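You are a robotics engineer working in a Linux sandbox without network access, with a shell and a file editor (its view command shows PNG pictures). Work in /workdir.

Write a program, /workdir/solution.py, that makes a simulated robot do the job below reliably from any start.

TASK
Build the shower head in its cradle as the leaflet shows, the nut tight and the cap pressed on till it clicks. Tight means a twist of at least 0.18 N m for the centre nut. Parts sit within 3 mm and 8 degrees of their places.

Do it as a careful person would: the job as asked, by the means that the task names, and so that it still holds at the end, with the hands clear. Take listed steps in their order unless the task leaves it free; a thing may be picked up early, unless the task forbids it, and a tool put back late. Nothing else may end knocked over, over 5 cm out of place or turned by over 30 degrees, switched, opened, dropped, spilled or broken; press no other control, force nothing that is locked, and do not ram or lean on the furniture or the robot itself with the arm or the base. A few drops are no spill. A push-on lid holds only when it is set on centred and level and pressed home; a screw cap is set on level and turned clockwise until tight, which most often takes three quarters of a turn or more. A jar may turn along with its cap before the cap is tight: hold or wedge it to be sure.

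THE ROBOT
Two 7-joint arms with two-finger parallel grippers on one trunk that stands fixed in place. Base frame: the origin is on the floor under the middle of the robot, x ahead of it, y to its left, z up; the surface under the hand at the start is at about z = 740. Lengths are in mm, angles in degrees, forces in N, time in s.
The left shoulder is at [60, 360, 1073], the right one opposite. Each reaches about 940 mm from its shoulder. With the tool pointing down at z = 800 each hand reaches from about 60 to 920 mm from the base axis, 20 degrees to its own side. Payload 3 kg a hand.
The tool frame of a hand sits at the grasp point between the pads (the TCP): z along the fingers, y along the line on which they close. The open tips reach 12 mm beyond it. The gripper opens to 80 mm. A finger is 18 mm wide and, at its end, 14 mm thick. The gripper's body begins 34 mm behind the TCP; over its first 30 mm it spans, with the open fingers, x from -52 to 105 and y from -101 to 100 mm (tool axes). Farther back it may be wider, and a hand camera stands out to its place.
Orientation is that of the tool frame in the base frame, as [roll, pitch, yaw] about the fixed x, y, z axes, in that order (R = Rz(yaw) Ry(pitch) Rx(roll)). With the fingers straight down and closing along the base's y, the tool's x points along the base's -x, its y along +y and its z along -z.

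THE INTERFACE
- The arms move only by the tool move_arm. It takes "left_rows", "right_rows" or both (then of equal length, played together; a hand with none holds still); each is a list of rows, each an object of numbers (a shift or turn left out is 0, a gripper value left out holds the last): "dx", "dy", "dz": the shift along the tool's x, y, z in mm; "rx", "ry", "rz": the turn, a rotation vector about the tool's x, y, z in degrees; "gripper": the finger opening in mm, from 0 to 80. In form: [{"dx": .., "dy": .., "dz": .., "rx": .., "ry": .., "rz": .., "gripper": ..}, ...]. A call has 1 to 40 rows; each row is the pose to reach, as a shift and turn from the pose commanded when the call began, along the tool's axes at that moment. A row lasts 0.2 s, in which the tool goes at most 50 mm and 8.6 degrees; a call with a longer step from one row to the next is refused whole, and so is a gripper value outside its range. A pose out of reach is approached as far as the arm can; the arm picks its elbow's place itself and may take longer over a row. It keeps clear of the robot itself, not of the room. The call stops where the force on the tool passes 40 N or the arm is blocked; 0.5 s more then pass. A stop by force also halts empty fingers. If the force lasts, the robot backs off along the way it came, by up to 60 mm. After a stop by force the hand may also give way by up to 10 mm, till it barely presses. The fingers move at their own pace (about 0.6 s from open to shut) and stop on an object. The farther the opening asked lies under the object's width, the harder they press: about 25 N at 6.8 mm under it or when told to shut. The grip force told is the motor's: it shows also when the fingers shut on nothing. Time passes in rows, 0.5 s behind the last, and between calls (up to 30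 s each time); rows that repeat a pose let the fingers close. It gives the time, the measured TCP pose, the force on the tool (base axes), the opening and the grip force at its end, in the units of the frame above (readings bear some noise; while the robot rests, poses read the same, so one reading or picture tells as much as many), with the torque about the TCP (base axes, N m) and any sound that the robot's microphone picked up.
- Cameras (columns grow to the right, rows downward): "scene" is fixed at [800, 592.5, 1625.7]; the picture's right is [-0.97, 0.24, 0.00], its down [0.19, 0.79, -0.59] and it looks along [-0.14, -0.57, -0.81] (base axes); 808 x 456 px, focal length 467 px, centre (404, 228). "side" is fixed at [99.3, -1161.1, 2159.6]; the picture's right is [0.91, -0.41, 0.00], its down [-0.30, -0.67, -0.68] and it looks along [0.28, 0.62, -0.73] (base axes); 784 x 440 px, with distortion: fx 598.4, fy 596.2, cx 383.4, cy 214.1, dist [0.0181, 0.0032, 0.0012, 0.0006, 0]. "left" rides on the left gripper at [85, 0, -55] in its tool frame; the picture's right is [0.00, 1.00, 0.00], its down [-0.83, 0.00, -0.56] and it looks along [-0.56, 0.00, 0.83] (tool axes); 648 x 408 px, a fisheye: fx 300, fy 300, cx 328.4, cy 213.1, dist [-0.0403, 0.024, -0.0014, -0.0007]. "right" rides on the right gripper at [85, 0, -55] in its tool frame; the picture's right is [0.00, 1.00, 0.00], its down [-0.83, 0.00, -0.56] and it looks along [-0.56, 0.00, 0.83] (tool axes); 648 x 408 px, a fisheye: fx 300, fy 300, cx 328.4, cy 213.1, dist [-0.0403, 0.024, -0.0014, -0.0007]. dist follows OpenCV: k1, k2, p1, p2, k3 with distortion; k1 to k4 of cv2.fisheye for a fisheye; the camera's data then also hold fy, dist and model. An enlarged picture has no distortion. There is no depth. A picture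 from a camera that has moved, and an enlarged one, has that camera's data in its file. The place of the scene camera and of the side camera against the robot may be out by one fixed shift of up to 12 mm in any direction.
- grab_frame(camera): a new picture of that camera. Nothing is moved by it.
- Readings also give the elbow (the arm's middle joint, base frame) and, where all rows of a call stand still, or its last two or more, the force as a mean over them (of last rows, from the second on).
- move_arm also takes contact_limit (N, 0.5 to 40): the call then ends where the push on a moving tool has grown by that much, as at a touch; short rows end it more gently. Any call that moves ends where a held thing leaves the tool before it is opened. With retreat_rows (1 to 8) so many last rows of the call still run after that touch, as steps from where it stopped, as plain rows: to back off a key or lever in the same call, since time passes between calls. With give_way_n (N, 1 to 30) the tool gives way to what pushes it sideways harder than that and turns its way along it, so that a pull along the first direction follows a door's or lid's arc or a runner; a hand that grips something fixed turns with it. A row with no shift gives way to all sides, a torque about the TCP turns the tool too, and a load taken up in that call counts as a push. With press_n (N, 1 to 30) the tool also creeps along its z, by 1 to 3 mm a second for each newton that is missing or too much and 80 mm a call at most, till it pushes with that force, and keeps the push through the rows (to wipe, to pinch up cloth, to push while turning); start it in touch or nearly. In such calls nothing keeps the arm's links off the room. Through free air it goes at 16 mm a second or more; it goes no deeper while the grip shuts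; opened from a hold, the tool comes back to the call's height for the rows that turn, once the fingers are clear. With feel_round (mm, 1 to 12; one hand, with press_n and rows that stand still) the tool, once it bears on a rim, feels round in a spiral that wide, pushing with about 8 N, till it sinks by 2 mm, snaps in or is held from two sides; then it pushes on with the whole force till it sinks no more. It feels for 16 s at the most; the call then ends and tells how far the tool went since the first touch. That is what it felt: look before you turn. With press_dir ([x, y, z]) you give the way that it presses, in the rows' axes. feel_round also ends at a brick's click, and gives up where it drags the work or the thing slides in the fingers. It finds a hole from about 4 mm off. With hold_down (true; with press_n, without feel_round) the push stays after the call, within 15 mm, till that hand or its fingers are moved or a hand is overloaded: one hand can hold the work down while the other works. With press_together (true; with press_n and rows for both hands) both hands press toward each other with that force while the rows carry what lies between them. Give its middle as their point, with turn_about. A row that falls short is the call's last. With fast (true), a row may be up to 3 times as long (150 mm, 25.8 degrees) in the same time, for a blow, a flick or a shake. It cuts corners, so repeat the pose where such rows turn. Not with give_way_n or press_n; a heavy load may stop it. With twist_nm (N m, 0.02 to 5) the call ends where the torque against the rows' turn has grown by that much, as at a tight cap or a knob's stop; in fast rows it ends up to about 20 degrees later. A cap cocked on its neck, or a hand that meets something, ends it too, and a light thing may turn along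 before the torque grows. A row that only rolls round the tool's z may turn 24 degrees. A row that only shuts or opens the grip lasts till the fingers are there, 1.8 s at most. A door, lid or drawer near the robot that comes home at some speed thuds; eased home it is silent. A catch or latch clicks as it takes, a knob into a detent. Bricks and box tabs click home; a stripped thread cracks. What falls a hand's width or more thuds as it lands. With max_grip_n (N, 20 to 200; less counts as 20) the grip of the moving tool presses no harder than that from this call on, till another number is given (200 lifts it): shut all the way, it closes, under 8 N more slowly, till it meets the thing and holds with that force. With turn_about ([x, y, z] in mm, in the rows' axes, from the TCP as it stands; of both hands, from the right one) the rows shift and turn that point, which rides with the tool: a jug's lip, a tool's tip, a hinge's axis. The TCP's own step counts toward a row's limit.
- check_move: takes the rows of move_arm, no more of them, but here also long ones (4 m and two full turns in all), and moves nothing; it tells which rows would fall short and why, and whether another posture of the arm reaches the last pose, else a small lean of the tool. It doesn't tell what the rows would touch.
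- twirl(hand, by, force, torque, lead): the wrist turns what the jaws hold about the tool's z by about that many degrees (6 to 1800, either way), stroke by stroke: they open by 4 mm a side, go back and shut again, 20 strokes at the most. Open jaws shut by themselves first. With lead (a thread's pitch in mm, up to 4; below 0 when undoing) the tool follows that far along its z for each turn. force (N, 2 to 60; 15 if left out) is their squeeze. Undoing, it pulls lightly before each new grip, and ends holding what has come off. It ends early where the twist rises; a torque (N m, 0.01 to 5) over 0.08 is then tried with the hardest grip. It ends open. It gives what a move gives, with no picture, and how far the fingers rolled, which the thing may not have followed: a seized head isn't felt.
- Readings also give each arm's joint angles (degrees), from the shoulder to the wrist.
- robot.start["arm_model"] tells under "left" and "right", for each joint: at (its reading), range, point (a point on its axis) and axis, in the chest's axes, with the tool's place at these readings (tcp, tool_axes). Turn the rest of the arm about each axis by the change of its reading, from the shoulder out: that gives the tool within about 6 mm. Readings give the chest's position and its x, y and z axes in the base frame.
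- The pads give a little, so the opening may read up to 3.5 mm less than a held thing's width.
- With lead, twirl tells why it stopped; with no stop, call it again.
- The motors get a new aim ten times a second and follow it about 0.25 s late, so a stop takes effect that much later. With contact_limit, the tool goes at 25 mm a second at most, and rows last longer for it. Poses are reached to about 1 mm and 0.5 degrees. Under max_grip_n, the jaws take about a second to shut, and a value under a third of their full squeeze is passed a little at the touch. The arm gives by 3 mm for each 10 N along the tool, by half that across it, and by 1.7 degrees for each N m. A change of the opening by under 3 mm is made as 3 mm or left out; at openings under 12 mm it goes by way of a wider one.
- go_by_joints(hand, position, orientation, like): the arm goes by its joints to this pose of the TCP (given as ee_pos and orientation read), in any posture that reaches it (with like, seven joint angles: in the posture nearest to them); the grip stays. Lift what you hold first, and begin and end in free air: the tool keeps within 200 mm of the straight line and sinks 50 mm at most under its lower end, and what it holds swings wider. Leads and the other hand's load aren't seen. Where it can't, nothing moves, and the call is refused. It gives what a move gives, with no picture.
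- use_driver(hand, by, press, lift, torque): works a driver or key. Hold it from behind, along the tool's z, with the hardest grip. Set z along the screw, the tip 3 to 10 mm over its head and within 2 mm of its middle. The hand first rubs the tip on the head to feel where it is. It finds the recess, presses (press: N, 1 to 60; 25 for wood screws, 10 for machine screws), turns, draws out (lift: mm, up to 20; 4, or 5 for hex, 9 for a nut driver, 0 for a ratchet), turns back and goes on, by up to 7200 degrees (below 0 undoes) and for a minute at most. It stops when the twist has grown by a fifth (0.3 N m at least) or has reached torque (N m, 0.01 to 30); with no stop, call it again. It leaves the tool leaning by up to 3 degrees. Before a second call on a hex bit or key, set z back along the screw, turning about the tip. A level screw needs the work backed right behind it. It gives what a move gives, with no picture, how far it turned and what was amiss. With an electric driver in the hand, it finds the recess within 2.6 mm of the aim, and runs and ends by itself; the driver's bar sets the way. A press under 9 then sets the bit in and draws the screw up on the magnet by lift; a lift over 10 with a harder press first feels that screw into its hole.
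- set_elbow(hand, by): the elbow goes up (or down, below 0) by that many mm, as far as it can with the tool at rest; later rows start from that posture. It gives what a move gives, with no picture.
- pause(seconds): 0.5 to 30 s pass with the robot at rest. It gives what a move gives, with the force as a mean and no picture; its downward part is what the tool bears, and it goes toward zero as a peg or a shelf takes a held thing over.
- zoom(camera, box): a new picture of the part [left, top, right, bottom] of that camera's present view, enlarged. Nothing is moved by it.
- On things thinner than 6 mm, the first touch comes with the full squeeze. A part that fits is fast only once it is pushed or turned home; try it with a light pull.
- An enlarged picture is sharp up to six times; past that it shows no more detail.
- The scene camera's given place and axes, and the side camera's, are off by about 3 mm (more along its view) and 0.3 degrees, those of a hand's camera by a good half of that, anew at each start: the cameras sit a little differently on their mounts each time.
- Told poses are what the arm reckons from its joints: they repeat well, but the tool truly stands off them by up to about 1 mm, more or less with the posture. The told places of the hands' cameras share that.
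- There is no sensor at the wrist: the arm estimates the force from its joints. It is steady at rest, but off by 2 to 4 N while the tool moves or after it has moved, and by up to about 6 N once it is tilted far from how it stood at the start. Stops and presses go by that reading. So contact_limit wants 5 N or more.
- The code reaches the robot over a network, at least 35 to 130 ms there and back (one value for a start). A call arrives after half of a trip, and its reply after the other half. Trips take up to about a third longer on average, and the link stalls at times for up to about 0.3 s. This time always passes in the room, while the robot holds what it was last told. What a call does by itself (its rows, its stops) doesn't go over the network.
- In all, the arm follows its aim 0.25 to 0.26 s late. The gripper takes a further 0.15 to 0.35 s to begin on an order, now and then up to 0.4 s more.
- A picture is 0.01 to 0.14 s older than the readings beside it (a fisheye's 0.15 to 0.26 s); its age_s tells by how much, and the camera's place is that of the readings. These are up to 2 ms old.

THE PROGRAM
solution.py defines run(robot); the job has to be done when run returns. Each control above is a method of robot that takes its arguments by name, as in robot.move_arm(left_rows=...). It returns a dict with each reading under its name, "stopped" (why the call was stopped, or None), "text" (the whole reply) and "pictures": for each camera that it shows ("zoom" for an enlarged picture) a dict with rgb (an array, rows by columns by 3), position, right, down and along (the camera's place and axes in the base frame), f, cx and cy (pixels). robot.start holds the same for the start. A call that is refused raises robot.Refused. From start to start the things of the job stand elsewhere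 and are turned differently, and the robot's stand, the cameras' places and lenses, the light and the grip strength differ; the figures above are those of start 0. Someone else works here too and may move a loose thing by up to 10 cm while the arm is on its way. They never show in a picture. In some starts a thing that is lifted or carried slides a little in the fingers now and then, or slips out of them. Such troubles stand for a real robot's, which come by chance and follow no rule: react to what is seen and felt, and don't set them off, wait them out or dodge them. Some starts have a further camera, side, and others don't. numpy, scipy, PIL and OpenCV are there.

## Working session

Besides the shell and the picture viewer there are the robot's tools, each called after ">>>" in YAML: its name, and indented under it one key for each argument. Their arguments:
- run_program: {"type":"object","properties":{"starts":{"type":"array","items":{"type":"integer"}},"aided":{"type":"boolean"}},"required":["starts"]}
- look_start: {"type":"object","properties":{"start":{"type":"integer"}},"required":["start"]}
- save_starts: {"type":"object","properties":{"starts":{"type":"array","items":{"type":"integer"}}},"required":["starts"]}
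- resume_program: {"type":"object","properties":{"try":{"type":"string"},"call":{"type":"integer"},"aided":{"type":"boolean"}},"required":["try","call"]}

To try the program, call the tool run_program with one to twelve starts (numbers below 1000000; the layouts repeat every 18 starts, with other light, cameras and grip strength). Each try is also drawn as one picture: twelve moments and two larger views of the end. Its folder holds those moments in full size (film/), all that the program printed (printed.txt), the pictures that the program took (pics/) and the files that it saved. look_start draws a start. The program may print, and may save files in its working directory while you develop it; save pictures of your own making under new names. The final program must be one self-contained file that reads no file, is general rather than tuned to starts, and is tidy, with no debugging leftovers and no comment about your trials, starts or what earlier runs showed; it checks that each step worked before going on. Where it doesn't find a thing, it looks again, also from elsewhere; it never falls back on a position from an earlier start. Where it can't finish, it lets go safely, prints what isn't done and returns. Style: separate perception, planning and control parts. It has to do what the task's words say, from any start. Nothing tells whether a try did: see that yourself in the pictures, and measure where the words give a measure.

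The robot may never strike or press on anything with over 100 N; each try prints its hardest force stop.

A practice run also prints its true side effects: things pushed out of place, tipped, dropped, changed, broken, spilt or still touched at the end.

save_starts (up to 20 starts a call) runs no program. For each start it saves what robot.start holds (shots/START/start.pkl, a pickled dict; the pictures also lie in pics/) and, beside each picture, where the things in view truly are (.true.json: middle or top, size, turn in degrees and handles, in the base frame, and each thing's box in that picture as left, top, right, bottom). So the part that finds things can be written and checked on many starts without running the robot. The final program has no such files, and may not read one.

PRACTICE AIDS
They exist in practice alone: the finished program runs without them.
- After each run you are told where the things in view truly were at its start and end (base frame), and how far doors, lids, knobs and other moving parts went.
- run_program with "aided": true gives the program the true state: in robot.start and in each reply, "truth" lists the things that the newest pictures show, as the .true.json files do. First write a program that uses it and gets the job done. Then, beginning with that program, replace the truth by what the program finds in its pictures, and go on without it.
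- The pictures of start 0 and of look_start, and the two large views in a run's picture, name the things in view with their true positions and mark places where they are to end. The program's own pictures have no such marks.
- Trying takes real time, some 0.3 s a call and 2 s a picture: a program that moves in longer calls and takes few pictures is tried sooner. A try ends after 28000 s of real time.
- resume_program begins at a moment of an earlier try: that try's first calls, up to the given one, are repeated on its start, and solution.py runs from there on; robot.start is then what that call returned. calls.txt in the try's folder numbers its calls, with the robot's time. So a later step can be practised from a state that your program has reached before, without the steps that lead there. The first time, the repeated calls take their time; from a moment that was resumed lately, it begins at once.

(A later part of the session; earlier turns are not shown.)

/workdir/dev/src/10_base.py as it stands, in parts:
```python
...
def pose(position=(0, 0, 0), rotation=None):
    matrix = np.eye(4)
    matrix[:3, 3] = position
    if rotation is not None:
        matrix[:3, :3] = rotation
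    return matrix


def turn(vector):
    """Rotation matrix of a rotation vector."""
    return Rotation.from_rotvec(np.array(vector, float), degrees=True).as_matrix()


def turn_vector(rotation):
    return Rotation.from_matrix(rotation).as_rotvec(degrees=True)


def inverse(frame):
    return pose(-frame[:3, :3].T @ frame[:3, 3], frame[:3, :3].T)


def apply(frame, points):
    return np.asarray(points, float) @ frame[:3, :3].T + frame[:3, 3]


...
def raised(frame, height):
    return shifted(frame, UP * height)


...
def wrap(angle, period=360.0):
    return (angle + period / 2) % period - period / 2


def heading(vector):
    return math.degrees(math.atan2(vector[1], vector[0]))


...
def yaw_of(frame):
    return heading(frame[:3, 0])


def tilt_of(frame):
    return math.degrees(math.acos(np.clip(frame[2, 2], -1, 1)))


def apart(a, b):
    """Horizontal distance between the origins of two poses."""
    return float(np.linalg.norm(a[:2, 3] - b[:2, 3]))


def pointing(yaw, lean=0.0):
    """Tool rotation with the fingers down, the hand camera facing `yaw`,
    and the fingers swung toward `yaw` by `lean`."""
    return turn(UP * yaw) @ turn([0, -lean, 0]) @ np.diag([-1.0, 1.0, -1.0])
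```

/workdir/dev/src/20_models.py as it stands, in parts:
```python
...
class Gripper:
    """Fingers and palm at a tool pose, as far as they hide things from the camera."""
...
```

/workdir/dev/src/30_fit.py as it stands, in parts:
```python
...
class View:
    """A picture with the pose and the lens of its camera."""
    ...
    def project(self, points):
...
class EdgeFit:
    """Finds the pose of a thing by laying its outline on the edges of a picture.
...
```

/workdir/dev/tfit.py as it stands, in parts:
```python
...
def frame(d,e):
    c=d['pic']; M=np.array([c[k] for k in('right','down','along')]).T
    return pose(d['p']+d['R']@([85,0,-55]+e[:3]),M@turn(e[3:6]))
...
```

```bash
cd /workdir; cat > dev/src/60_control.py <<'E'


# ------------------------------------------------------------------- control

class Hand:
    """One arm with its gripper and camera."""
    ROW_SHIFT, ROW_TURN, MAX_ROWS = 45.0, 8.0, 36

    def __init__(self, robot, name):
        self.robot, self.name = robot, name
        self._read(robot.start)
        self.lens = robot.start["pictures"][name]
        self.mount = inverse(self.pose) @ camera_frame(self.lens)
        shoulder = np.add(robot.start["chest position"], robot.start["arm_model"][name]["point"][0])
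        self.arm = Arm(shoulder)

    def _read(self, reply):
        self.reply = reply
        self.pose = pose(reply[f"{self.name}_ee_pos"], Rotation.from_euler(
            "xyz", reply[f"{self.name}_orientation"], degrees=True).as_matrix())
        self.opening = float(reply[f"{self.name}_gripper_width"])
        self.force = np.array(reply[f"{self.name}_wrist_force"], float)
        self.torque = np.array(reply[f"{self.name}_wrist_torque"], float)

    @property
    def gripper(self):
        return Gripper(self.pose, self.opening)

    # pictures

    def look(self):
        picture = self.robot.grab_frame(camera=self.name)["pictures"][self.name]
        return View(picture, self.pose @ self.mount)

    def zoom(self, point, radius):
        """An enlarged picture of what lies within `radius` of a point."""
        whole = View(self.lens, self.pose @ self.mount)
        ray = (point - whole.eye) / np.linalg.norm(point - whole.eye)
        across = np.cross(whole.frame[:3, 1], ray)
        sides = np.array([across, np.cross(ray, across)])
        sides *= radius / np.linalg.norm(sides, axis=1, keepdims=True)
        pixels = whole.project(point + np.vstack([sides, -sides]))
        middle = np.clip((pixels.min(axis=0) + pixels.max(axis=0)) / 2, 30, whole.size - 30)
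        half = np.maximum(np.ptp(pixels, axis=0) / 2, 40)
        box = np.concatenate([np.maximum(middle - half, 0), np.minimum(middle + half, whole.size)])
        reply = self.robot.zoom(camera=self.name, box=[int(round(edge)) for edge in box])
        return View(reply["pictures"]["zoom"], whole.frame)

    # motion

    def _rows(self, poses, opening=None):
        rows = []
        for target in poses:
            step = inverse(self.pose) @ target
            values = np.concatenate([step[:3, 3], turn_vector(step[:3, :3])])
            row = dict(zip(("dx", "dy", "dz", "rx", "ry", "rz"), np.round(values, 3).tolist()))
            if opening is not None:
                row["gripper"] = float(np.clip(opening, 0, 80))
            rows.append(row)
        return rows

    def follow(self, poses, opening=None, **options):
        """Plays the poses in one call; gives the reason if it was stopped."""
        rows = {f"{self.name}_rows": self._rows(poses, opening)}
        self._read(self.robot.move_arm(**rows, **options))
        return self.reply["stopped"]

    def move(self, *targets, opening=None, step=ROW_SHIFT, rest=1, **options):
        """Goes straight through the targets; gives the reason if it was stopped."""
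        path = [self.pose]
        for target in targets:
            path += self.arm.line(path[-1], target, step, self.ROW_TURN)
        path = path[1:] + [path[-1]] * rest
        while path:
            count = 1
            while (count < min(len(path), self.MAX_ROWS) and np.linalg.norm(
                    turn_vector(self.pose[:3, :3].T @ path[count][:3, :3])) < 160):
                count += 1
            stopped = self.follow(path[:count], opening, **options)
            if stopped:
                return stopped
            path = path[count:]
        return None

    def set_opening(self, opening):
        return self.follow([self.pose] * 4, opening)
E
cat > dev/src/50_plan.py <<'E'


# ------------------------------------------------------------------ planning

class Arm:
    """What an arm reaches, and how its wrist gets from one pose to another."""
    STRETCH = 708.0                 # usable distance from shoulder to wrist
    HAND, WRIST_OFFSET = 207.0, 88.0
    ROLL_RANGE = 150.0              # usable roll of the last joint to either side of its middle

    def __init__(self, shoulder):
        self.shoulder = shoulder
        self.side = np.sign(shoulder[1])

    def bearing(self, point):
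        return heading(point - self.shoulder)

    def neutral_yaw(self, point):
        """The tool's yaw with the last joint in the middle of its range."""
        return self.bearing(point) - 45.0 * self.side

    def yaw(self, tool):
        """The way the camera faces, counted so that the last joint never wraps."""
        flat = Rotation.align_vectors([-UP], [tool[:3, 2]])[0].apply(-tool[:3, 0])
        neutral = self.neutral_yaw(tool[:3, 3])
        return neutral + wrap(heading(flat) - neutral)

    def stretch(self, tool):
        axis = tool[:3, 2]
        out = tool[:3, 3] - self.HAND * axis - self.shoulder
        radial = out - (out @ axis) * axis
        return np.linalg.norm(out - self.WRIST_OFFSET * radial / np.linalg.norm(radial))

    def reaches(self, tool):
        roll = self.yaw(tool) - self.neutral_yaw(tool[:3, 3])
        return abs(roll) < self.ROLL_RANGE and 230 < self.stretch(tool) < self.STRETCH

    def line(self, start, end, shift, angle):
        """Poses on the straight way, at most `shift` mm and `angle` degrees apart."""
        spin = self.yaw(end) - self.yaw(start)
        swing = turn_vector(turn(-spin * UP) @ end[:3, :3] @ start[:3, :3].T)
        way = end[:3, 3] - start[:3, 3]
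        count = max(1, math.ceil(max(np.linalg.norm(way) / shift,
                                     np.linalg.norm(swing + spin * UP) / angle * 1.03)))
        return [pose(start[:3, 3] + share * way,
                     turn(share * spin * UP) @ turn(share * swing) @ start[:3, :3])
                for share in np.arange(1, count + 1) / count]
E
cat >> dev/src/30_fit.py <<'E'


def camera_frame(picture):
    axes = np.array([picture["right"], picture["down"], picture["along"]], float).T
    return pose(picture["position"], Rotation.from_matrix(axes).as_matrix())
E
cat > dev/hooks.py <<'E'


# ================= DEV ONLY =================
import pickle as _pk, os as _os, sys as _sys, traceback as _tb
np.set_printoptions(precision=2, suppress=True, linewidth=200)
_LOG = open('log.txt', 'w')
def log(*a):
    print(*a, file=_LOG); _LOG.flush()
_STD = ('t:', 'left_', 'right_', 'chest', 'left joints', 'right joints')
class _Proxy:
    def __init__(s, robot):
        s._r = robot; s.start = robot.start; s.Refused = robot.Refused; s.n = 0; s.truth = {}; s.last = robot.start; s.t = 0
    def __getattr__(s, name):
        f = getattr(s._r, name)
        def call(**kw):
            s.n += 1
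            try: r = f(**kw)
            except s.Refused as e:
                log('#%d %s REFUSED %s' % (s.n, name, e)); raise
            if 'truth' in r: s.truth = r['truth']
            if name in ('zoom', 'grab_frame'): return r
            s.last = r; s.t = r.get('t', s.t)
            h = kw.get('hand') or ('left' if 'left_rows' in kw else 'right')
            rows = kw.get(h + '_rows')
            o = {k: v for k, v in kw.items() if not k.endswith('_rows') and k != 'hand'}
            extra = ' | '.join(l for l in r['text'].split('\n') if not l.startswith(_STD))
            if name == 'check_move':
                if 'fall short' in extra: log('#%d check %s' % (s.n, extra))
                return r
            log('#%d t=%s %s %s n=%s g=%s %s -> %s %s F%s T%s w=%s gf=%s %s' % (s.n, r.get('t'), h[0].upper(), name if name != 'move_arm' else '', len(rows) if rows else '', rows[-1].get('gripper', '') if rows else '', o or '',
                r.get(h + '_ee_pos'), r.get(h + '_orientation'), r.get(h + '_wrist_force'), r.get(h + '_wrist_torque'), r.get(h + '_gripper_width'), r.get(h + '_grasp_force'), extra))
            return r
        return call
_PROXY = [None]; _FITS = []
_solve = EdgeFit.solve
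def _solve_logged(self):
    f = _solve(self); n = _PROXY[0].n if _PROXY[0] else 0; k = len(_FITS); _FITS.append(1)
    m = self.thing.model
    log('   fit%d #%d %s %s tilt %.1f yaw %.1f sup %.2f n %d (moved %s)' % (k, n, m.name, f.pose[:3, 3], tilt_of(f.pose), yaw_of(f.pose), f.support, f.count, f.pose[:3, 3] - self.thing.pose[:3, 3]))
    _os.makedirs('fits', exist_ok=True)
    im = (255 * (self.view.rgb[..., ::-1] / 255.) ** 0.7).astype(np.uint8).copy()
    if f.count:
        for u in self.view.project(apply(f.pose, self.points)):
            cv2.circle(im, (int(u[0] * 16), int(u[1] * 16)), 14, (0, 255, 0) if f.support > .55 else (0, 0, 255), -1, cv2.LINE_AA, 4)
    im = cv2.rotate(im, cv2.ROTATE_180).copy()
    cv2.putText(im, '%d #%d %s %.2f' % (k, n, m.name, f.support), (5, 22), 0, .7, (0, 255, 255), 2)
    cv2.imwrite('fits/%03d.jpg' % k, im)
    return f
EdgeFit.solve = _solve_logged
_main = globals().get('run')
def run(robot):
    _PROXY[0] = p = _Proxy(robot)
    try:
        (globals().get('experiment') or _main)(p)
    except Exception:
        log(_tb.format_exc()); raise
E
cat > dev/build.sh <<'E'
#!/bin/bash
# build.sh [final | dev | experiment file]
cd /workdir
if [ "$1" = final ]; then cat dev/src/*.py > solution.py
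else cat dev/src/*.py dev/hooks.py > solution.py; [ -f "$1" ] && cat "$1" >> solution.py; fi
python3 -c "import ast;ast.parse(open('solution.py').read())" && wc -l solution.py
E
chmod +x dev/build.sh
cat > dev/e1.py <<'E'
def experiment(robot):
    L,R=Hand(robot,'left'),Hand(robot,'right')
    L.move(pose([560,160,1050],pointing(0)))
    R.move(pose([560,-130,1090],pointing(90,50)))
    for k,yaw in enumerate((0,-90,-180)):
        L.move(pose([560,160,1050],pointing(yaw)),opening=30,rest=2)
        v=R.zoom(L.pose[:3,3]+[0,0,45],140)
        im=(255*(v.rgb[...,::-1]/255.)**.6).astype(np.uint8).copy()
        for a in range(-120,121,20):
            for z in range(-100,21,20):
                u=v.project(apply(L.pose,[a,0,z] if yaw%180==0 else [0,a,z]))
                cv2.circle(im,(int(u[0]),int(u[1])),3 if a==0 or z==0 else 2,(0,0,255),-1)
        cv2.imwrite('g%d.png'%k,cv2.rotate(im,cv2.ROTATE_180))
    L.move(pose([560,160,1120],pointing(-90,-0)@turn([60,0,0])),rest=2)
    R.move(pose([560,-130,1000],pointing(90,60)))
    v=R.zoom(L.pose[:3,3]-40*L.pose[:3,2],140)
    cv2.imwrite('g3.png',cv2.rotate(v.rgb[...,::-1],cv2.ROTATE_180))
    # fine positioning trials
    R.move(pose([450,-400,1050],pointing(0)))
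    L.move(pose([650,0,950],pointing(-30)))
    rs=np.random.RandomState(1)
    for mode in range(2):
      for k in range(4):
        T=pose(np.array([650,0,890])+rs.randn(3)*3,pointing(-30))
        L.move(raised(T,25)); e=[]
        for i in range(5):
            if mode==0: L.move(T)
            else: L.move(raised(T,4),T,step=4) if i else L.move(T)
            e.append(L.pose[:3,3]-T[:3,3])
        log('MODE',mode,*e)
E
dev/build.sh dev/e1.py
```

```text
613 solution.py
```

>>> run_program:
  starts: [0]

```text
start 0: the program ran to its end; ended at 78 s after 61 calls; force stops 0; side effects: none; picture: runs/007_start0/film.png
truly, at the start (base frame, mm): white strainer middle [442.0, -160.0, 744.0], turned -35.0 degrees; flow limiter middle [535.0, -279.0, 744.0], turned 124.0 degrees; rubber seal middle [585.0, 195.0, 753.0], turned -90.0 degrees; pod carrier middle [769.0, 183.0, 757.0], turned 177.0 degrees; rain pod middle [633.0, -140.0, 750.0], turned -41.0 degrees; mist pod middle [695.0, -151.0, 750.0], turned 25.0 degrees; rain pod middle [529.0, -50.0, 750.0], turned -95.0 degrees; mist pod middle [799.0, -56.0, 750.0], turned -168.0 degrees; rain pod middle [534.0, -179.0, 750.0], turned -86.0 degrees; mist pod middle [854.0, -237.0, 750.0], turned -92.0 degrees; pulse turbine middle [500.0, -365.0, 745.0], turned -149.0 degrees; spray face middle [710.0, -369.0, 750.0], turned 166.0 degrees; centre nut middle [481.0, 69.0, 746.0], turned -39.0 degrees; trim cap middle [734.0, 359.0, 748.0], turned -24.0 degrees; shower housing middle [650.0, 0.0, 796.0], turned -90.0 degrees
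truly, at the end (base frame, mm): white strainer middle [442.0, -160.0, 744.0], turned -35.0 degrees; flow limiter middle [535.0, -279.0, 744.0], turned 124.0 degrees; rubber seal middle [585.0, 195.0, 753.0], turned -90.0 degrees; pod carrier middle [769.0, 183.0, 757.0], turned 177.0 degrees; rain pod middle [633.0, -140.0, 750.0], turned -41.0 degrees; mist pod middle [695.0, -151.0, 750.0], turned 25.0 degrees; rain pod middle [529.0, -50.0, 750.0], turned -95.0 degrees; mist pod middle [799.0, -56.0, 750.0], turned -168.0 degrees; rain pod middle [534.0, -179.0, 750.0], turned -86.0 degrees; mist pod middle [854.0, -237.0, 750.0], turned -92.0 degrees; pulse turbine middle [500.0, -365.0, 745.0], turned -149.0 degrees; spray face middle [710.0, -369.0, 750.0], turned 166.0 degrees; centre nut middle [481.0, 69.0, 746.0], turned -39.0 degrees; trim cap middle [734.0, 359.0, 748.0], turned -24.0 degrees; shower housing middle [650.0, 0.0, 796.0], turned -90.0 degrees; leaflet middle [1000.0, 8.0, 873.0], turned -89.0 degrees
```

```bash
cd /workdir; ls dev dev/src runs; grep MODE runs/007_start0/log.txt; cat dev/build.sh; cat dev/hooks.py
```

```text
dev:
build.sh
cal2.pkl
cal_cam.pkl
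cal_tool.pkl
col.pkl
colstat.py
e1.py
geo.py
h2.py
hooks.py
hough.py
lib0.py
meas.py
meas2.py
meas3.py
mont.py
ortho.py
src
tfit.py

dev/src:
10_base.py
20_models.py
30_fit.py
50_plan.py
60_control.py

runs:
002_start0
003_start0
004_start0
005_start0
005_start1
005_start10
005_start11
005_start2
005_start3
005_start4
005_start5
005_start6
005_start7
005_start8
005_start9
006_start12
006_start13
006_start14
006_start15
006_start16
006_start17
007_start0
MODE 0 [-0.47  0.74 -0.02] [ 0.33 -0.56  0.28] [ 0.33 -0.66  0.28] [-0.37  0.64  0.08] [ 0.23  0.04 -0.42]
MODE 0 [-0.18  0.1  -0.3 ] [-0.08  0.6   0.4 ] [ 0.82 -0.9   0.2 ] [-0.08  0.6   0.2 ] [-0.38 -0.4  -0.7 ]
MODE 0 [-0.13 -0.02 -0.86] [0.17 0.08 0.84] [-0.03 -0.02 -0.06] [-0.03 -0.02 -0.06] [-0.03 -0.12 -0.06]
MODE 0 [-0.05 -0.39  0.18] [-0.05 -0.49  0.28] [ 0.25  0.31 -0.02] [-1.15 -0.29 -0.42] [ 1.15  0.41 -0.12]
MODE 1 [-0.13  0.15 -0.6 ] [-0.03  0.05  0.1 ] [ 0.07  0.25 -0.1 ] [-0.03 -1.05  0.5 ] [-0.13  0.45 -0.4 ]
MODE 1 [ 0.6   0.42 -0.27] [-0.1  -0.18  0.23] [-0.2  -0.18 -0.27] [-0.1   0.12  0.53] [ 0.5   0.12 -0.17]
MODE 1 [ 0.07 -0.05  0.7 ] [ 0.37 -0.25 -0.2 ] [-0.13 -0.25  0.4 ] [-0.03  0.55 -0.5 ] [-0.13  0.45  0.5 ]
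MODE 1 [-0.03 -0.3   0.49] [ 0.17  0.1  -0.11] [0.17 0.2  0.09] [ 0.17 -0.1   0.39] [-0.53 -0.   -0.21]
#!/bin/bash
# build.sh [final | dev | experiment file]
cd /workdir
if [ "$1" = final ]; then cat dev/src/*.py > solution.py
else cat dev/src/*.py dev/hooks.py > solution.py; [ -f "$1" ] && cat "$1" >> solution.py; fi
python3 -c "import ast;ast.parse(open('solution.py').read())" && wc -l solution.py


# ================= DEV ONLY =================
import pickle as _pk, os as _os, sys as _sys, traceback as _tb
np.set_printoptions(precision=2, suppress=True, linewidth=200)
_LOG = open('log.txt', 'w')
def log(*a):
    print(*a, file=_LOG); _LOG.flush()
_STD = ('t:', 'left_', 'right_', 'chest', 'left joints', 'right joints')
class _Proxy:
    def __init__(s, robot):
        s._r = robot; s.start = robot.start; s.Refused = robot.Refused; s.n = 0; s.truth = {}; s.last = robot.start; s.t = 0
    def __getattr__(s, name):
        f = getattr(s._r, name)
        def call(**kw):
            s.n += 1
            try: r = f(**kw)
            except s.Refused as e:
                log('#%d %s REFUSED %s' % (s.n, name, e)); raise
            if 'truth' in r: s.truth = r['truth']
            if name in ('zoom', 'grab_frame'): return r
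            s.last = r; s.t = r.get('t', s.t)
            h = kw.get('hand') or ('left' if 'left_rows' in kw else 'right')
            rows = kw.get(h + '_rows')
            o = {k: v for k, v in kw.items() if not k.endswith('_rows') and k != 'hand'}
            extra = ' | '.join(l for l in r['text'].split('\n') if not l.startswith(_STD))
            if name == 'check_move':
                if 'fall short' in extra: log('#%d check %s' % (s.n, extra))
                return r
            log('#%d t=%s %s %s n=%s g=%s %s -> %s %s F%s T%s w=%s gf=%s %s' % (s.n, r.get('t'), h[0].upper(), name if name != 'move_arm' else '', len(rows) if rows else '', rows[-1].get('gripper', '') if rows else '', o or '',
                r.get(h + '_ee_pos'), r.get(h + '_orientation'), r.get(h + '_wrist_force'), r.get(h + '_wrist_torque'), r.get(h + '_gripper_width'), r.get(h + '_grasp_force'), extra))
            return r
        return call
_PROXY = [None]; _FITS = []
_solve = EdgeFit.solve
def _solve_logged(self):
    f = _solve(self); n = _PROXY[0].n if _PROXY[0] else 0; k = len(_FITS); _FITS.append(1)
    m = self.thing.model
    log('   fit%d #%d %s %s tilt %.1f yaw %.1f sup %.2f n %d (moved %s)' % (k, n, m.name, f.pose[:3, 3], tilt_of(f.pose), yaw_of(f.pose), f.support, f.count, f.pose[:3, 3] - self.thing.pose[:3, 3]))
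    _os.makedirs('fits', exist_ok=True)
    im = (255 * (self.view.rgb[..., ::-1] / 255.) ** 0.7).astype(np.uint8).copy()
    if f.count:
        for u in self.view.project(apply(f.pose, self.points)):
            cv2.circle(im, (int(u[0] * 16), int(u[1] * 16)), 14, (0, 255, 0) if f.support > .55 else (0, 0, 255), -1, cv2.LINE_AA, 4)
    im = cv2.rotate(im, cv2.ROTATE_180).copy()
    cv2.putText(im, '%d #%d %s %.2f' % (k, n, m.name, f.support), (5, 22), 0, .7, (0, 255, 255), 2)
    cv2.imwrite('fits/%03d.jpg' % k, im)
    return f
EdgeFit.solve = _solve_logged
_main = globals().get('run')
def run(robot):
    _PROXY[0] = p = _Proxy(robot)
    try:
        (globals().get('experiment') or _main)(p)
    except Exception:
        log(_tb.format_exc()); raise
```

```bash
cd /workdir; cat dev/src/10_base.py dev/src/20_models.py dev/src/30_fit.py
```

```text
"""Assemble a shower head in its cradle with a two-armed robot.

Sections: geometry, part models, perception, planning, control, the job.
Lengths are in mm, angles in degrees, forces in N.  A pose is a 4 x 4 matrix;
the frame of a part lies in the middle of its underside, z along its axis.
"""
import math
from dataclasses import dataclass, field

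import cv2
import numpy as np
from scipy import ndimage
from scipy.spatial.transform import Rotation


# ------------------------------------------------------------------ geometry

UP = np.array([0.0, 0.0, 1.0])


def pose(position=(0, 0, 0), rotation=None):
    matrix = np.eye(4)
    matrix[:3, 3] = position
    if rotation is not None:
        matrix[:3, :3] = rotation
    return matrix


def turn(vector):
    """Rotation matrix of a rotation vector."""
    return Rotation.from_rotvec(np.array(vector, float), degrees=True).as_matrix()


def turn_vector(rotation):
    return Rotation.from_matrix(rotation).as_rotvec(degrees=True)


def inverse(frame):
    return pose(-frame[:3, :3].T @ frame[:3, 3], frame[:3, :3].T)


def apply(frame, points):
    return np.asarray(points, float) @ frame[:3, :3].T + frame[:3, 3]


def shifted(frame, shift):
    return pose(shift) @ frame


def raised(frame, height):
    return shifted(frame, UP * height)


def upright(position, yaw=0.0):
    return pose(position, turn(UP * yaw))


def wrap(angle, period=360.0):
    return (angle + period / 2) % period - period / 2


def heading(vector):
    return math.degrees(math.atan2(vector[1], vector[0]))


def direction(angle):
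    return np.array([math.cos(math.radians(angle)), math.sin(math.radians(angle)), 0.0])


def yaw_of(frame):
    return heading(frame[:3, 0])


def tilt_of(frame):
    return math.degrees(math.acos(np.clip(frame[2, 2], -1, 1)))


def apart(a, b):
    """Horizontal distance between the origins of two poses."""
    return float(np.linalg.norm(a[:2, 3] - b[:2, 3]))


def pointing(yaw, lean=0.0):
    """Tool rotation with the fingers down, the hand camera facing `yaw`,
    and the fingers swung toward `yaw` by `lean`."""
    return turn(UP * yaw) @ turn([0, -lean, 0]) @ np.diag([-1.0, 1.0, -1.0])


# --------------------------------------------------------------- part models

POD_CIRCLE = 46.0       # radius on which the six sockets and holes lie
FLOOR, LEDGE, RIM, SHOULDER, POST_TOP = 49.0, 61.0, 75.0, 94.8, 106.0
CARRIER_PLATE = 3.5     # thickness of the carrier under its sockets


@dataclass(eq=False)
class Model:
    """A part as a body of revolution; all figures are (radius, height)."""
    name: str
    profile: list                               # outline of the solid
    edges: list                                 # circles that show as edges
    walls: list = field(default_factory=list)   # (radius, low, high) silhouettes
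    sixfold: list = field(default_factory=list)  # circles round each socket or hole
    grip: tuple = None                          # (radius, low, high) of the gripped wall

    CELL = 0.2

    def __post_init__(self):
        corners = np.array(self.profile, float)
        self.radius, self.height = corners.max(axis=0)
        cells = np.round(corners / self.CELL).astype(np.int32)
        solid = np.zeros(cells.max(axis=0)[::-1] + 3, np.uint8)
        cv2.fillPoly(solid, [cells], 1)
        self._core = cv2.erode(solid, np.ones((5, 5), np.uint8)).astype(bool)
        self._tops = np.where(solid.any(axis=0),
                              (len(solid) - 1 - solid[::-1].argmax(axis=0)) * self.CELL, -np.inf)

    def encloses(self, points):
        """Which points of the part's frame lie well inside it."""
        column = (np.hypot(points[..., 0], points[..., 1]) / self.CELL).astype(int)
        row = np.floor(points[..., 2] / self.CELL).astype(int)
        rows, columns = self._core.shape
        return (row >= 0) & self._core[np.clip(row, 0, rows - 1), np.minimum(column, columns - 1)]

    def top(self, radius):
        """Height of the upper surface at these radii; minus infinity beside the part."""
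        return self._tops[np.minimum((radius / self.CELL).astype(int), len(self._tops) - 1)]

    def outline(self, eye):
        """Points and tangents of the edges, for an eye given in the part's frame."""
        circles = [(np.zeros(3), *edge) for edge in self.edges]
        circles += [(POD_CIRCLE * direction(angle), *edge)
                    for edge in self.sixfold for angle in range(0, 360, 60)]
        points, tangents = [], []
        for centre, radius, height in circles:
            count = int(np.clip(2.5 * radius, 20, 110)) if centre.any() else int(np.clip(4 * radius, 40, 110))
            angles = np.arange(count) * (2 * np.pi / count)
            out = np.stack([np.cos(angles), np.sin(angles), 0 * angles], axis=1)
            points.append(centre + radius * out + height * UP)
            tangents.append(np.cross(UP, out))
        distance = np.hypot(eye[0], eye[1])
        for radius, low, high in self.walls:
            if distance > 2 * radius:
                heights = np.arange(low + 0.7, high - 0.5, max(0.8, (high - low) / 24))
                for side in (-1, 1):
                    angle = heading(eye) + side * math.degrees(math.acos(radius / distance))
                    points.append(radius * direction(angle) + np.outer(heights, UP))
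                    tangents.append(np.tile(UP, (len(heights), 1)))
        return np.concatenate(points), np.concatenate(tangents)


def ring(inner, outer, height):
    return [(inner, 0), (outer, 0), (outer, height), (inner, height)]


def pod(name):
    return Model(name, [(0, 0), (14, 0), (14, 10), (11.8, 10), (11.8, 18), (10, 20), (0, 20)],
                 edges=[(14, 0.4), (14, 10), (11.8, 18), (10, 20)],
                 walls=[(14, 0, 10), (11.8, 11, 18)], grip=(11.8, 10.5, 18))


HOUSING = Model(
    "housing",
    [(0, 0), (82, 0), (82, 5), (66, 5), (66, 45), (78, 45), (78, RIM), (74.4, RIM), (74.4, LEDGE),
     (65.9, LEDGE), (65.9, FLOOR), (6, FLOOR), (6, SHOULDER), (4.8, SHOULDER), (4.8, 103.5),
     (4, POST_TOP), (0, POST_TOP)],
    edges=[(77.95, RIM - 0.35), (74.4, RIM), (65.9, LEDGE), (4, POST_TOP)],
    walls=[(6, FLOOR + 4, SHOULDER - 1)])
STRAINER = Model("strainer", ring(6.5, 17, 9), edges=[(6.5, 9), (17, 8.55), (17, 0.3), (6.5, 0)],
                 grip=(17, 0, 9))
LIMITER = Model("flow limiter", ring(6.5, 12.5, 8.5),
                edges=[(6.5, 8.5), (12.5, 8.1), (12.5, 0.3), (6.5, 0)],
                walls=[(12.5, 0, 8)], grip=(12.5, 0, 8.5))
SEAL = Model("seal", ring(66.4, 73.1, 5.6), edges=[(66.4, 5.6), (73.1, 5.1), (66.4, 0.2), (73.1, 0.4)],
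             grip=(69.75, 0, 5.6))
CARRIER = Model(
    "pod carrier", [(6.7, 0), (73.5, 0), (73.5, CARRIER_PLATE), (12, CARRIER_PLATE), (12, 14), (11, 15), (6.7, 15)],
    edges=[(73.5, 3.1), (73.5, 0.3), (6.7, 15), (12, 13.9)],
    sixfold=[(4.9, 3.7), (14.6, 7.9), (16.5, 7.4)], grip=(12, 4, 14))
RAIN_POD, MIST_POD = pod("rain pod"), pod("mist pod")
TURBINE = Model("turbine", [(12.5, 0), (24, 0), (24, 1.2), (16.5, 1.2), (16.5, 9.3), (12.5, 9.3)],
                edges=[(12.5, 9.3), (16.5, 8.9), (24, 0.4), (12.5, 0)], grip=(24, 0, 8.5))
FACE = Model(
    "spray face", [(74.5, 0), (78, 0), (78, 10), (19, 10), (19, 18.5), (18, 19.7), (6.7, 19.7), (6.7, 7), (74.5, 7)],
    edges=[(78, 8.8), (77.3, 10), (6.7, 19.7), (19, 18.5), (18, 19.7)],
    sixfold=[(12.6, 10)], grip=(19, 10, 18.5))
NUT = Model("centre nut", ring(5.4, 15, 12), edges=[(5.4, 12), (15, 11.5), (15, 0.4)], grip=(15, 0, 12))
CAP = Model("trim cap", [(15.3, 0), (19, 0), (19, 14), (16.9, 16), (0, 16), (0, 13), (15.3, 13)],
            edges=[(19, 14), (16.9, 16), (18.7, 0.3)], walls=[(18.7, 0, 10)], grip=(19, 0, 14))


@dataclass(eq=False)
class Thing:
    model: Model
    pose: np.ndarray

    @property
    def middle(self):
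        return apply(self.pose, UP * self.model.height / 2)

    def encloses(self, points):
        return self.model.encloses(apply(inverse(self.pose), points))


@dataclass
class Gripper:
    """Fingers and palm at a tool pose, as far as they hide things from the camera."""
    pose: np.ndarray
    opening: float

    def encloses(self, points):
        x, y, z = np.moveaxis(apply(inverse(self.pose), points), -1, 0)
        out = np.abs(y) - self.opening / 2
        finger = (np.abs(x) < 11) & (z < 13) & (out > -1.2) & (out < np.clip(10 - z, 15.5, 29))
        return finger | ((np.abs(x) < 33) & (z < -33))


# ---------------------------------------------------------------- perception

class View:
    """A picture with the pose and the lens of its camera."""

    def __init__(self, picture, frame):
        self.rgb = np.asarray(picture["rgb"])
        self.frame = frame
        self.eye = frame[:3, 3]
        self.focal = np.array([picture["f"], picture.get("fy", picture["f"])], float)
        self.centre = np.array([picture["cx"], picture["cy"]], float)
        self.model = picture.get("model")
        self.distortion = picture.get("dist")
        self.size = np.array(self.rgb.shape[1::-1])
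        self._gradients = {}

    def project(self, points):
        local = (np.asarray(points, float) - self.eye) @ self.frame[:3, :3]
        depth = local[..., 2:]
        if self.model == "fisheye":
            radius = np.maximum(np.linalg.norm(local[..., :2], axis=-1, keepdims=True), 1e-9)
            angle = np.arctan2(radius, depth)
            bent = angle * np.polyval([*self.distortion[3::-1], 1.0], angle ** 2)
            plane = local[..., :2] * bent / radius
        else:
            plane = local[..., :2] / np.maximum(depth, 1e-3)
        return plane * self.focal + self.centre

    def contains(self, pixels, margin=3):
        return np.all((pixels > margin) & (pixels < self.size - 1 - margin), axis=-1)

    def scale(self, point):
        """Pixels per mm at a point."""
        return self.focal[0] / max(np.linalg.norm(point - self.eye), 1.0)

    def edge_strength(self, pixels, normals, blur):
        """Contrast across the normals, less the contrast along the edge."""
        blur = round(blur, 1)
        if blur not in self._gradients:
            smooth = cv2.GaussianBlur(np.sqrt(self.rgb.astype(np.float32) / 255 + 0.02), (0, 0), blur)
            self._gradients[blur] = [cv2.Sobel(smooth, -1, *axis) * (blur / 8)
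                                     for axis in ((1, 0), (0, 1))]
        gx, gy = (sample(image, pixels) for image in self._gradients[blur])
        nx, ny = normals[..., :1], normals[..., 1:]
        across = np.linalg.norm(gx * nx + gy * ny, axis=-1)
        along = np.linalg.norm(gx * ny - gy * nx, axis=-1)
        return np.maximum(across - 1.5 * along, 0.0)


def sample(image, pixels):
    """Interpolated values of an image at an array of pixel places of any shape."""
    flat = np.asarray(pixels, np.float32).reshape(-1, 2)
    count, width = len(flat), 1024
    flat = np.pad(flat, ((0, -count % width + width), (0, 0))).reshape(-1, width, 2)
    values = cv2.remap(image, flat, None, cv2.INTER_LINEAR)
    return values.reshape(-1, *image.shape[2:])[:count].reshape(*pixels.shape[:-1], *image.shape[2:])


def visible_outline(view, thing, blockers):
    """The edge points and tangents of a thing that nothing hides, in its own frame."""
    points, tangents = thing.model.outline(apply(inverse(thing.pose), view.eye))
    places = apply(thing.pose, points)
    seen = view.contains(view.project(places), margin=6)
    rays = view.eye - places[seen]
    rays /= np.linalg.norm(rays, axis=1, keepdims=True)
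    steps = np.concatenate([np.arange(0.8, 20, 0.8), np.arange(20, 170, 1.6)])
    steps = steps[steps < np.linalg.norm(view.eye - thing.middle) - 10]
    paths = places[seen, None] + steps[:, None] * rays[:, None]
    hidden = np.zeros(len(paths), bool)
    for blocker in [thing, *blockers]:
        hidden |= blocker.encloses(paths).any(axis=1)
    seen[seen] = ~hidden
    return points[seen], tangents[seen]


@dataclass
class Fit:
    pose: np.ndarray
    support: float      # share of the visible outline that lies on edges of the picture
    count: int          # number of visible outline points


class EdgeFit:
    """Finds the pose of a thing by laying its outline on the edges of a picture.

    `spread` is the doubt about the guess: shifts along and turns about `axes`.
    """
    BLURS = np.array([1.0, 1.5, 2.3, 3.5, 5.5, 8.0])
    FAINT = 0.004       # weakest contrast that counts as an edge

    def __init__(self, view, thing, spread, blockers=(), axes=np.eye(3)):
        self.view, self.thing, self.blockers, self.axes = view, thing, blockers, axes
        self.spread = np.maximum(np.array(spread, float), 1e-3)
        self.scale = view.scale(thing.middle)

    def solve(self):
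        change = np.zeros(6)
        for improve in (self._search, self._polish):
            moved = Thing(self.thing.model, self._poses(change[None])[0])
            self.points, self.tangents = visible_outline(self.view, moved, self.blockers)
            if len(self.points) < 15:
                return Fit(self.thing.pose, 0.0, 0)
            change = improve(change)
        tolerance = max(1.3, 0.22 * self.scale)
        offsets, strengths, _ = self._nearest_edges(change, 2.5 * tolerance)
        support = np.mean((np.abs(offsets) < tolerance) & (strengths > self.FAINT))
        return Fit(self._poses(change[None])[0], float(support), len(self.points))

    def _poses(self, changes):
        changes = changes * self.spread
        turns = turn(changes[:, 3:] @ self.axes.T)
        middle, guess = self.thing.middle, self.thing.pose
        poses = np.tile(np.eye(4), (len(changes), 1, 1))
        poses[:, :3, :3] = turns @ guess[:3, :3]
        poses[:, :3, 3] = middle + changes[:, :3] @ self.axes.T + turns @ (guess[:3, 3] - middle)
        return poses

    def _pixels(self, changes, points):
        poses = self._poses(changes)
        return self.view.project(points @ poses[:, :3, :3].transpose(0, 2, 1) + poses[:, None, :3, 3])

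    def _normals(self, change):
        along = (self._pixels(change[None], self.points + 0.05 * self.tangents)
                 - self._pixels(change[None], self.points))[0]
        along /= np.linalg.norm(along, axis=1, keepdims=True) + 1e-12
        return along[:, ::-1] * [1, -1]

    def _search(self, mean):
        """Cross-entropy search, from a blurred picture to a sharp one."""
        random = np.random.default_rng(0)
        covariance = np.eye(6)
        chosen = slice(None, None, max(1, len(self.points) // 220))
        for stage in range(14):
            changes = random.multivariate_normal(mean, covariance, 900 if stage == 0 else 260)
            changes[0] = mean
            pixels, normals = self._pixels(changes, self.points[chosen]), self._normals(mean)[chosen]
            scatter = np.sqrt(np.mean(np.sum((pixels - pixels[0]) * normals, axis=-1) ** 2))
            if scatter < 0.6:
                break
            blur = self.BLURS[np.abs(self.BLURS - scatter / 3.5).argmin()]
            strength = self.view.edge_strength(pixels, normals, blur)
            scores = np.mean(strength / (strength + 0.02), axis=1) - 0.002 * np.sum(changes ** 2, axis=1)
            best = changes[np.argsort(-scores)[:24]]
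            weights = np.log(25 / np.arange(1, 25))
            mean = np.average(best, axis=0, weights=weights)
            covariance = 0.8 * np.cov(best.T, aweights=weights) + 0.2 * covariance
        return mean

    def _nearest_edges(self, change, reach):
        pixels, normals = self._pixels(change[None], self.points)[0], self._normals(change)
        steps = np.linspace(-reach, reach, 2 * int(4 * reach) + 1)
        strength = self.view.edge_strength(pixels[:, None] + steps[:, None] * normals[:, None],
                                           normals[:, None], 1.0)
        strength = ndimage.gaussian_filter1d(strength, 1.5, axis=1, mode="nearest")
        peaks = np.zeros_like(strength)
        inner = strength[:, 1:-1]
        peaks[:, 1:-1] = inner * ((inner >= strength[:, :-2]) & (inner > strength[:, 2:]))
        best = np.argmax(peaks * np.exp(-2 * (steps / reach) ** 2), axis=1)
        return steps[best], peaks[np.arange(len(best)), best], normals

    def _polish(self, change):
        """Gauss-Newton steps toward the nearest edges."""
        noise = max(0.7, 0.1 * self.scale)
        for reach in noise * np.array([5, 4, 3, 3, 3]):
            offsets, strengths, normals = self._nearest_edges(change, reach)
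            pixels = self._pixels(np.vstack([change, change + 1e-3 * np.eye(6)]), self.points)
            slopes = np.sum((pixels[1:] - pixels[0]) * normals, axis=-1).T / 1e-3
            weights = strengths ** 2 / (strengths ** 2 + (2 * self.FAINT) ** 2)
            weights = weights / (noise ** 2 + offsets ** 2) * min(1.0, 40 / len(offsets))
            change = change + np.linalg.solve(slopes.T @ (weights[:, None] * slopes) + np.eye(6),
                                              slopes.T @ (weights * offsets) - change)
        return change


def camera_frame(picture):
    axes = np.array([picture["right"], picture["down"], picture["along"]], float).T
    return pose(picture["position"], Rotation.from_matrix(axes).as_matrix())
```

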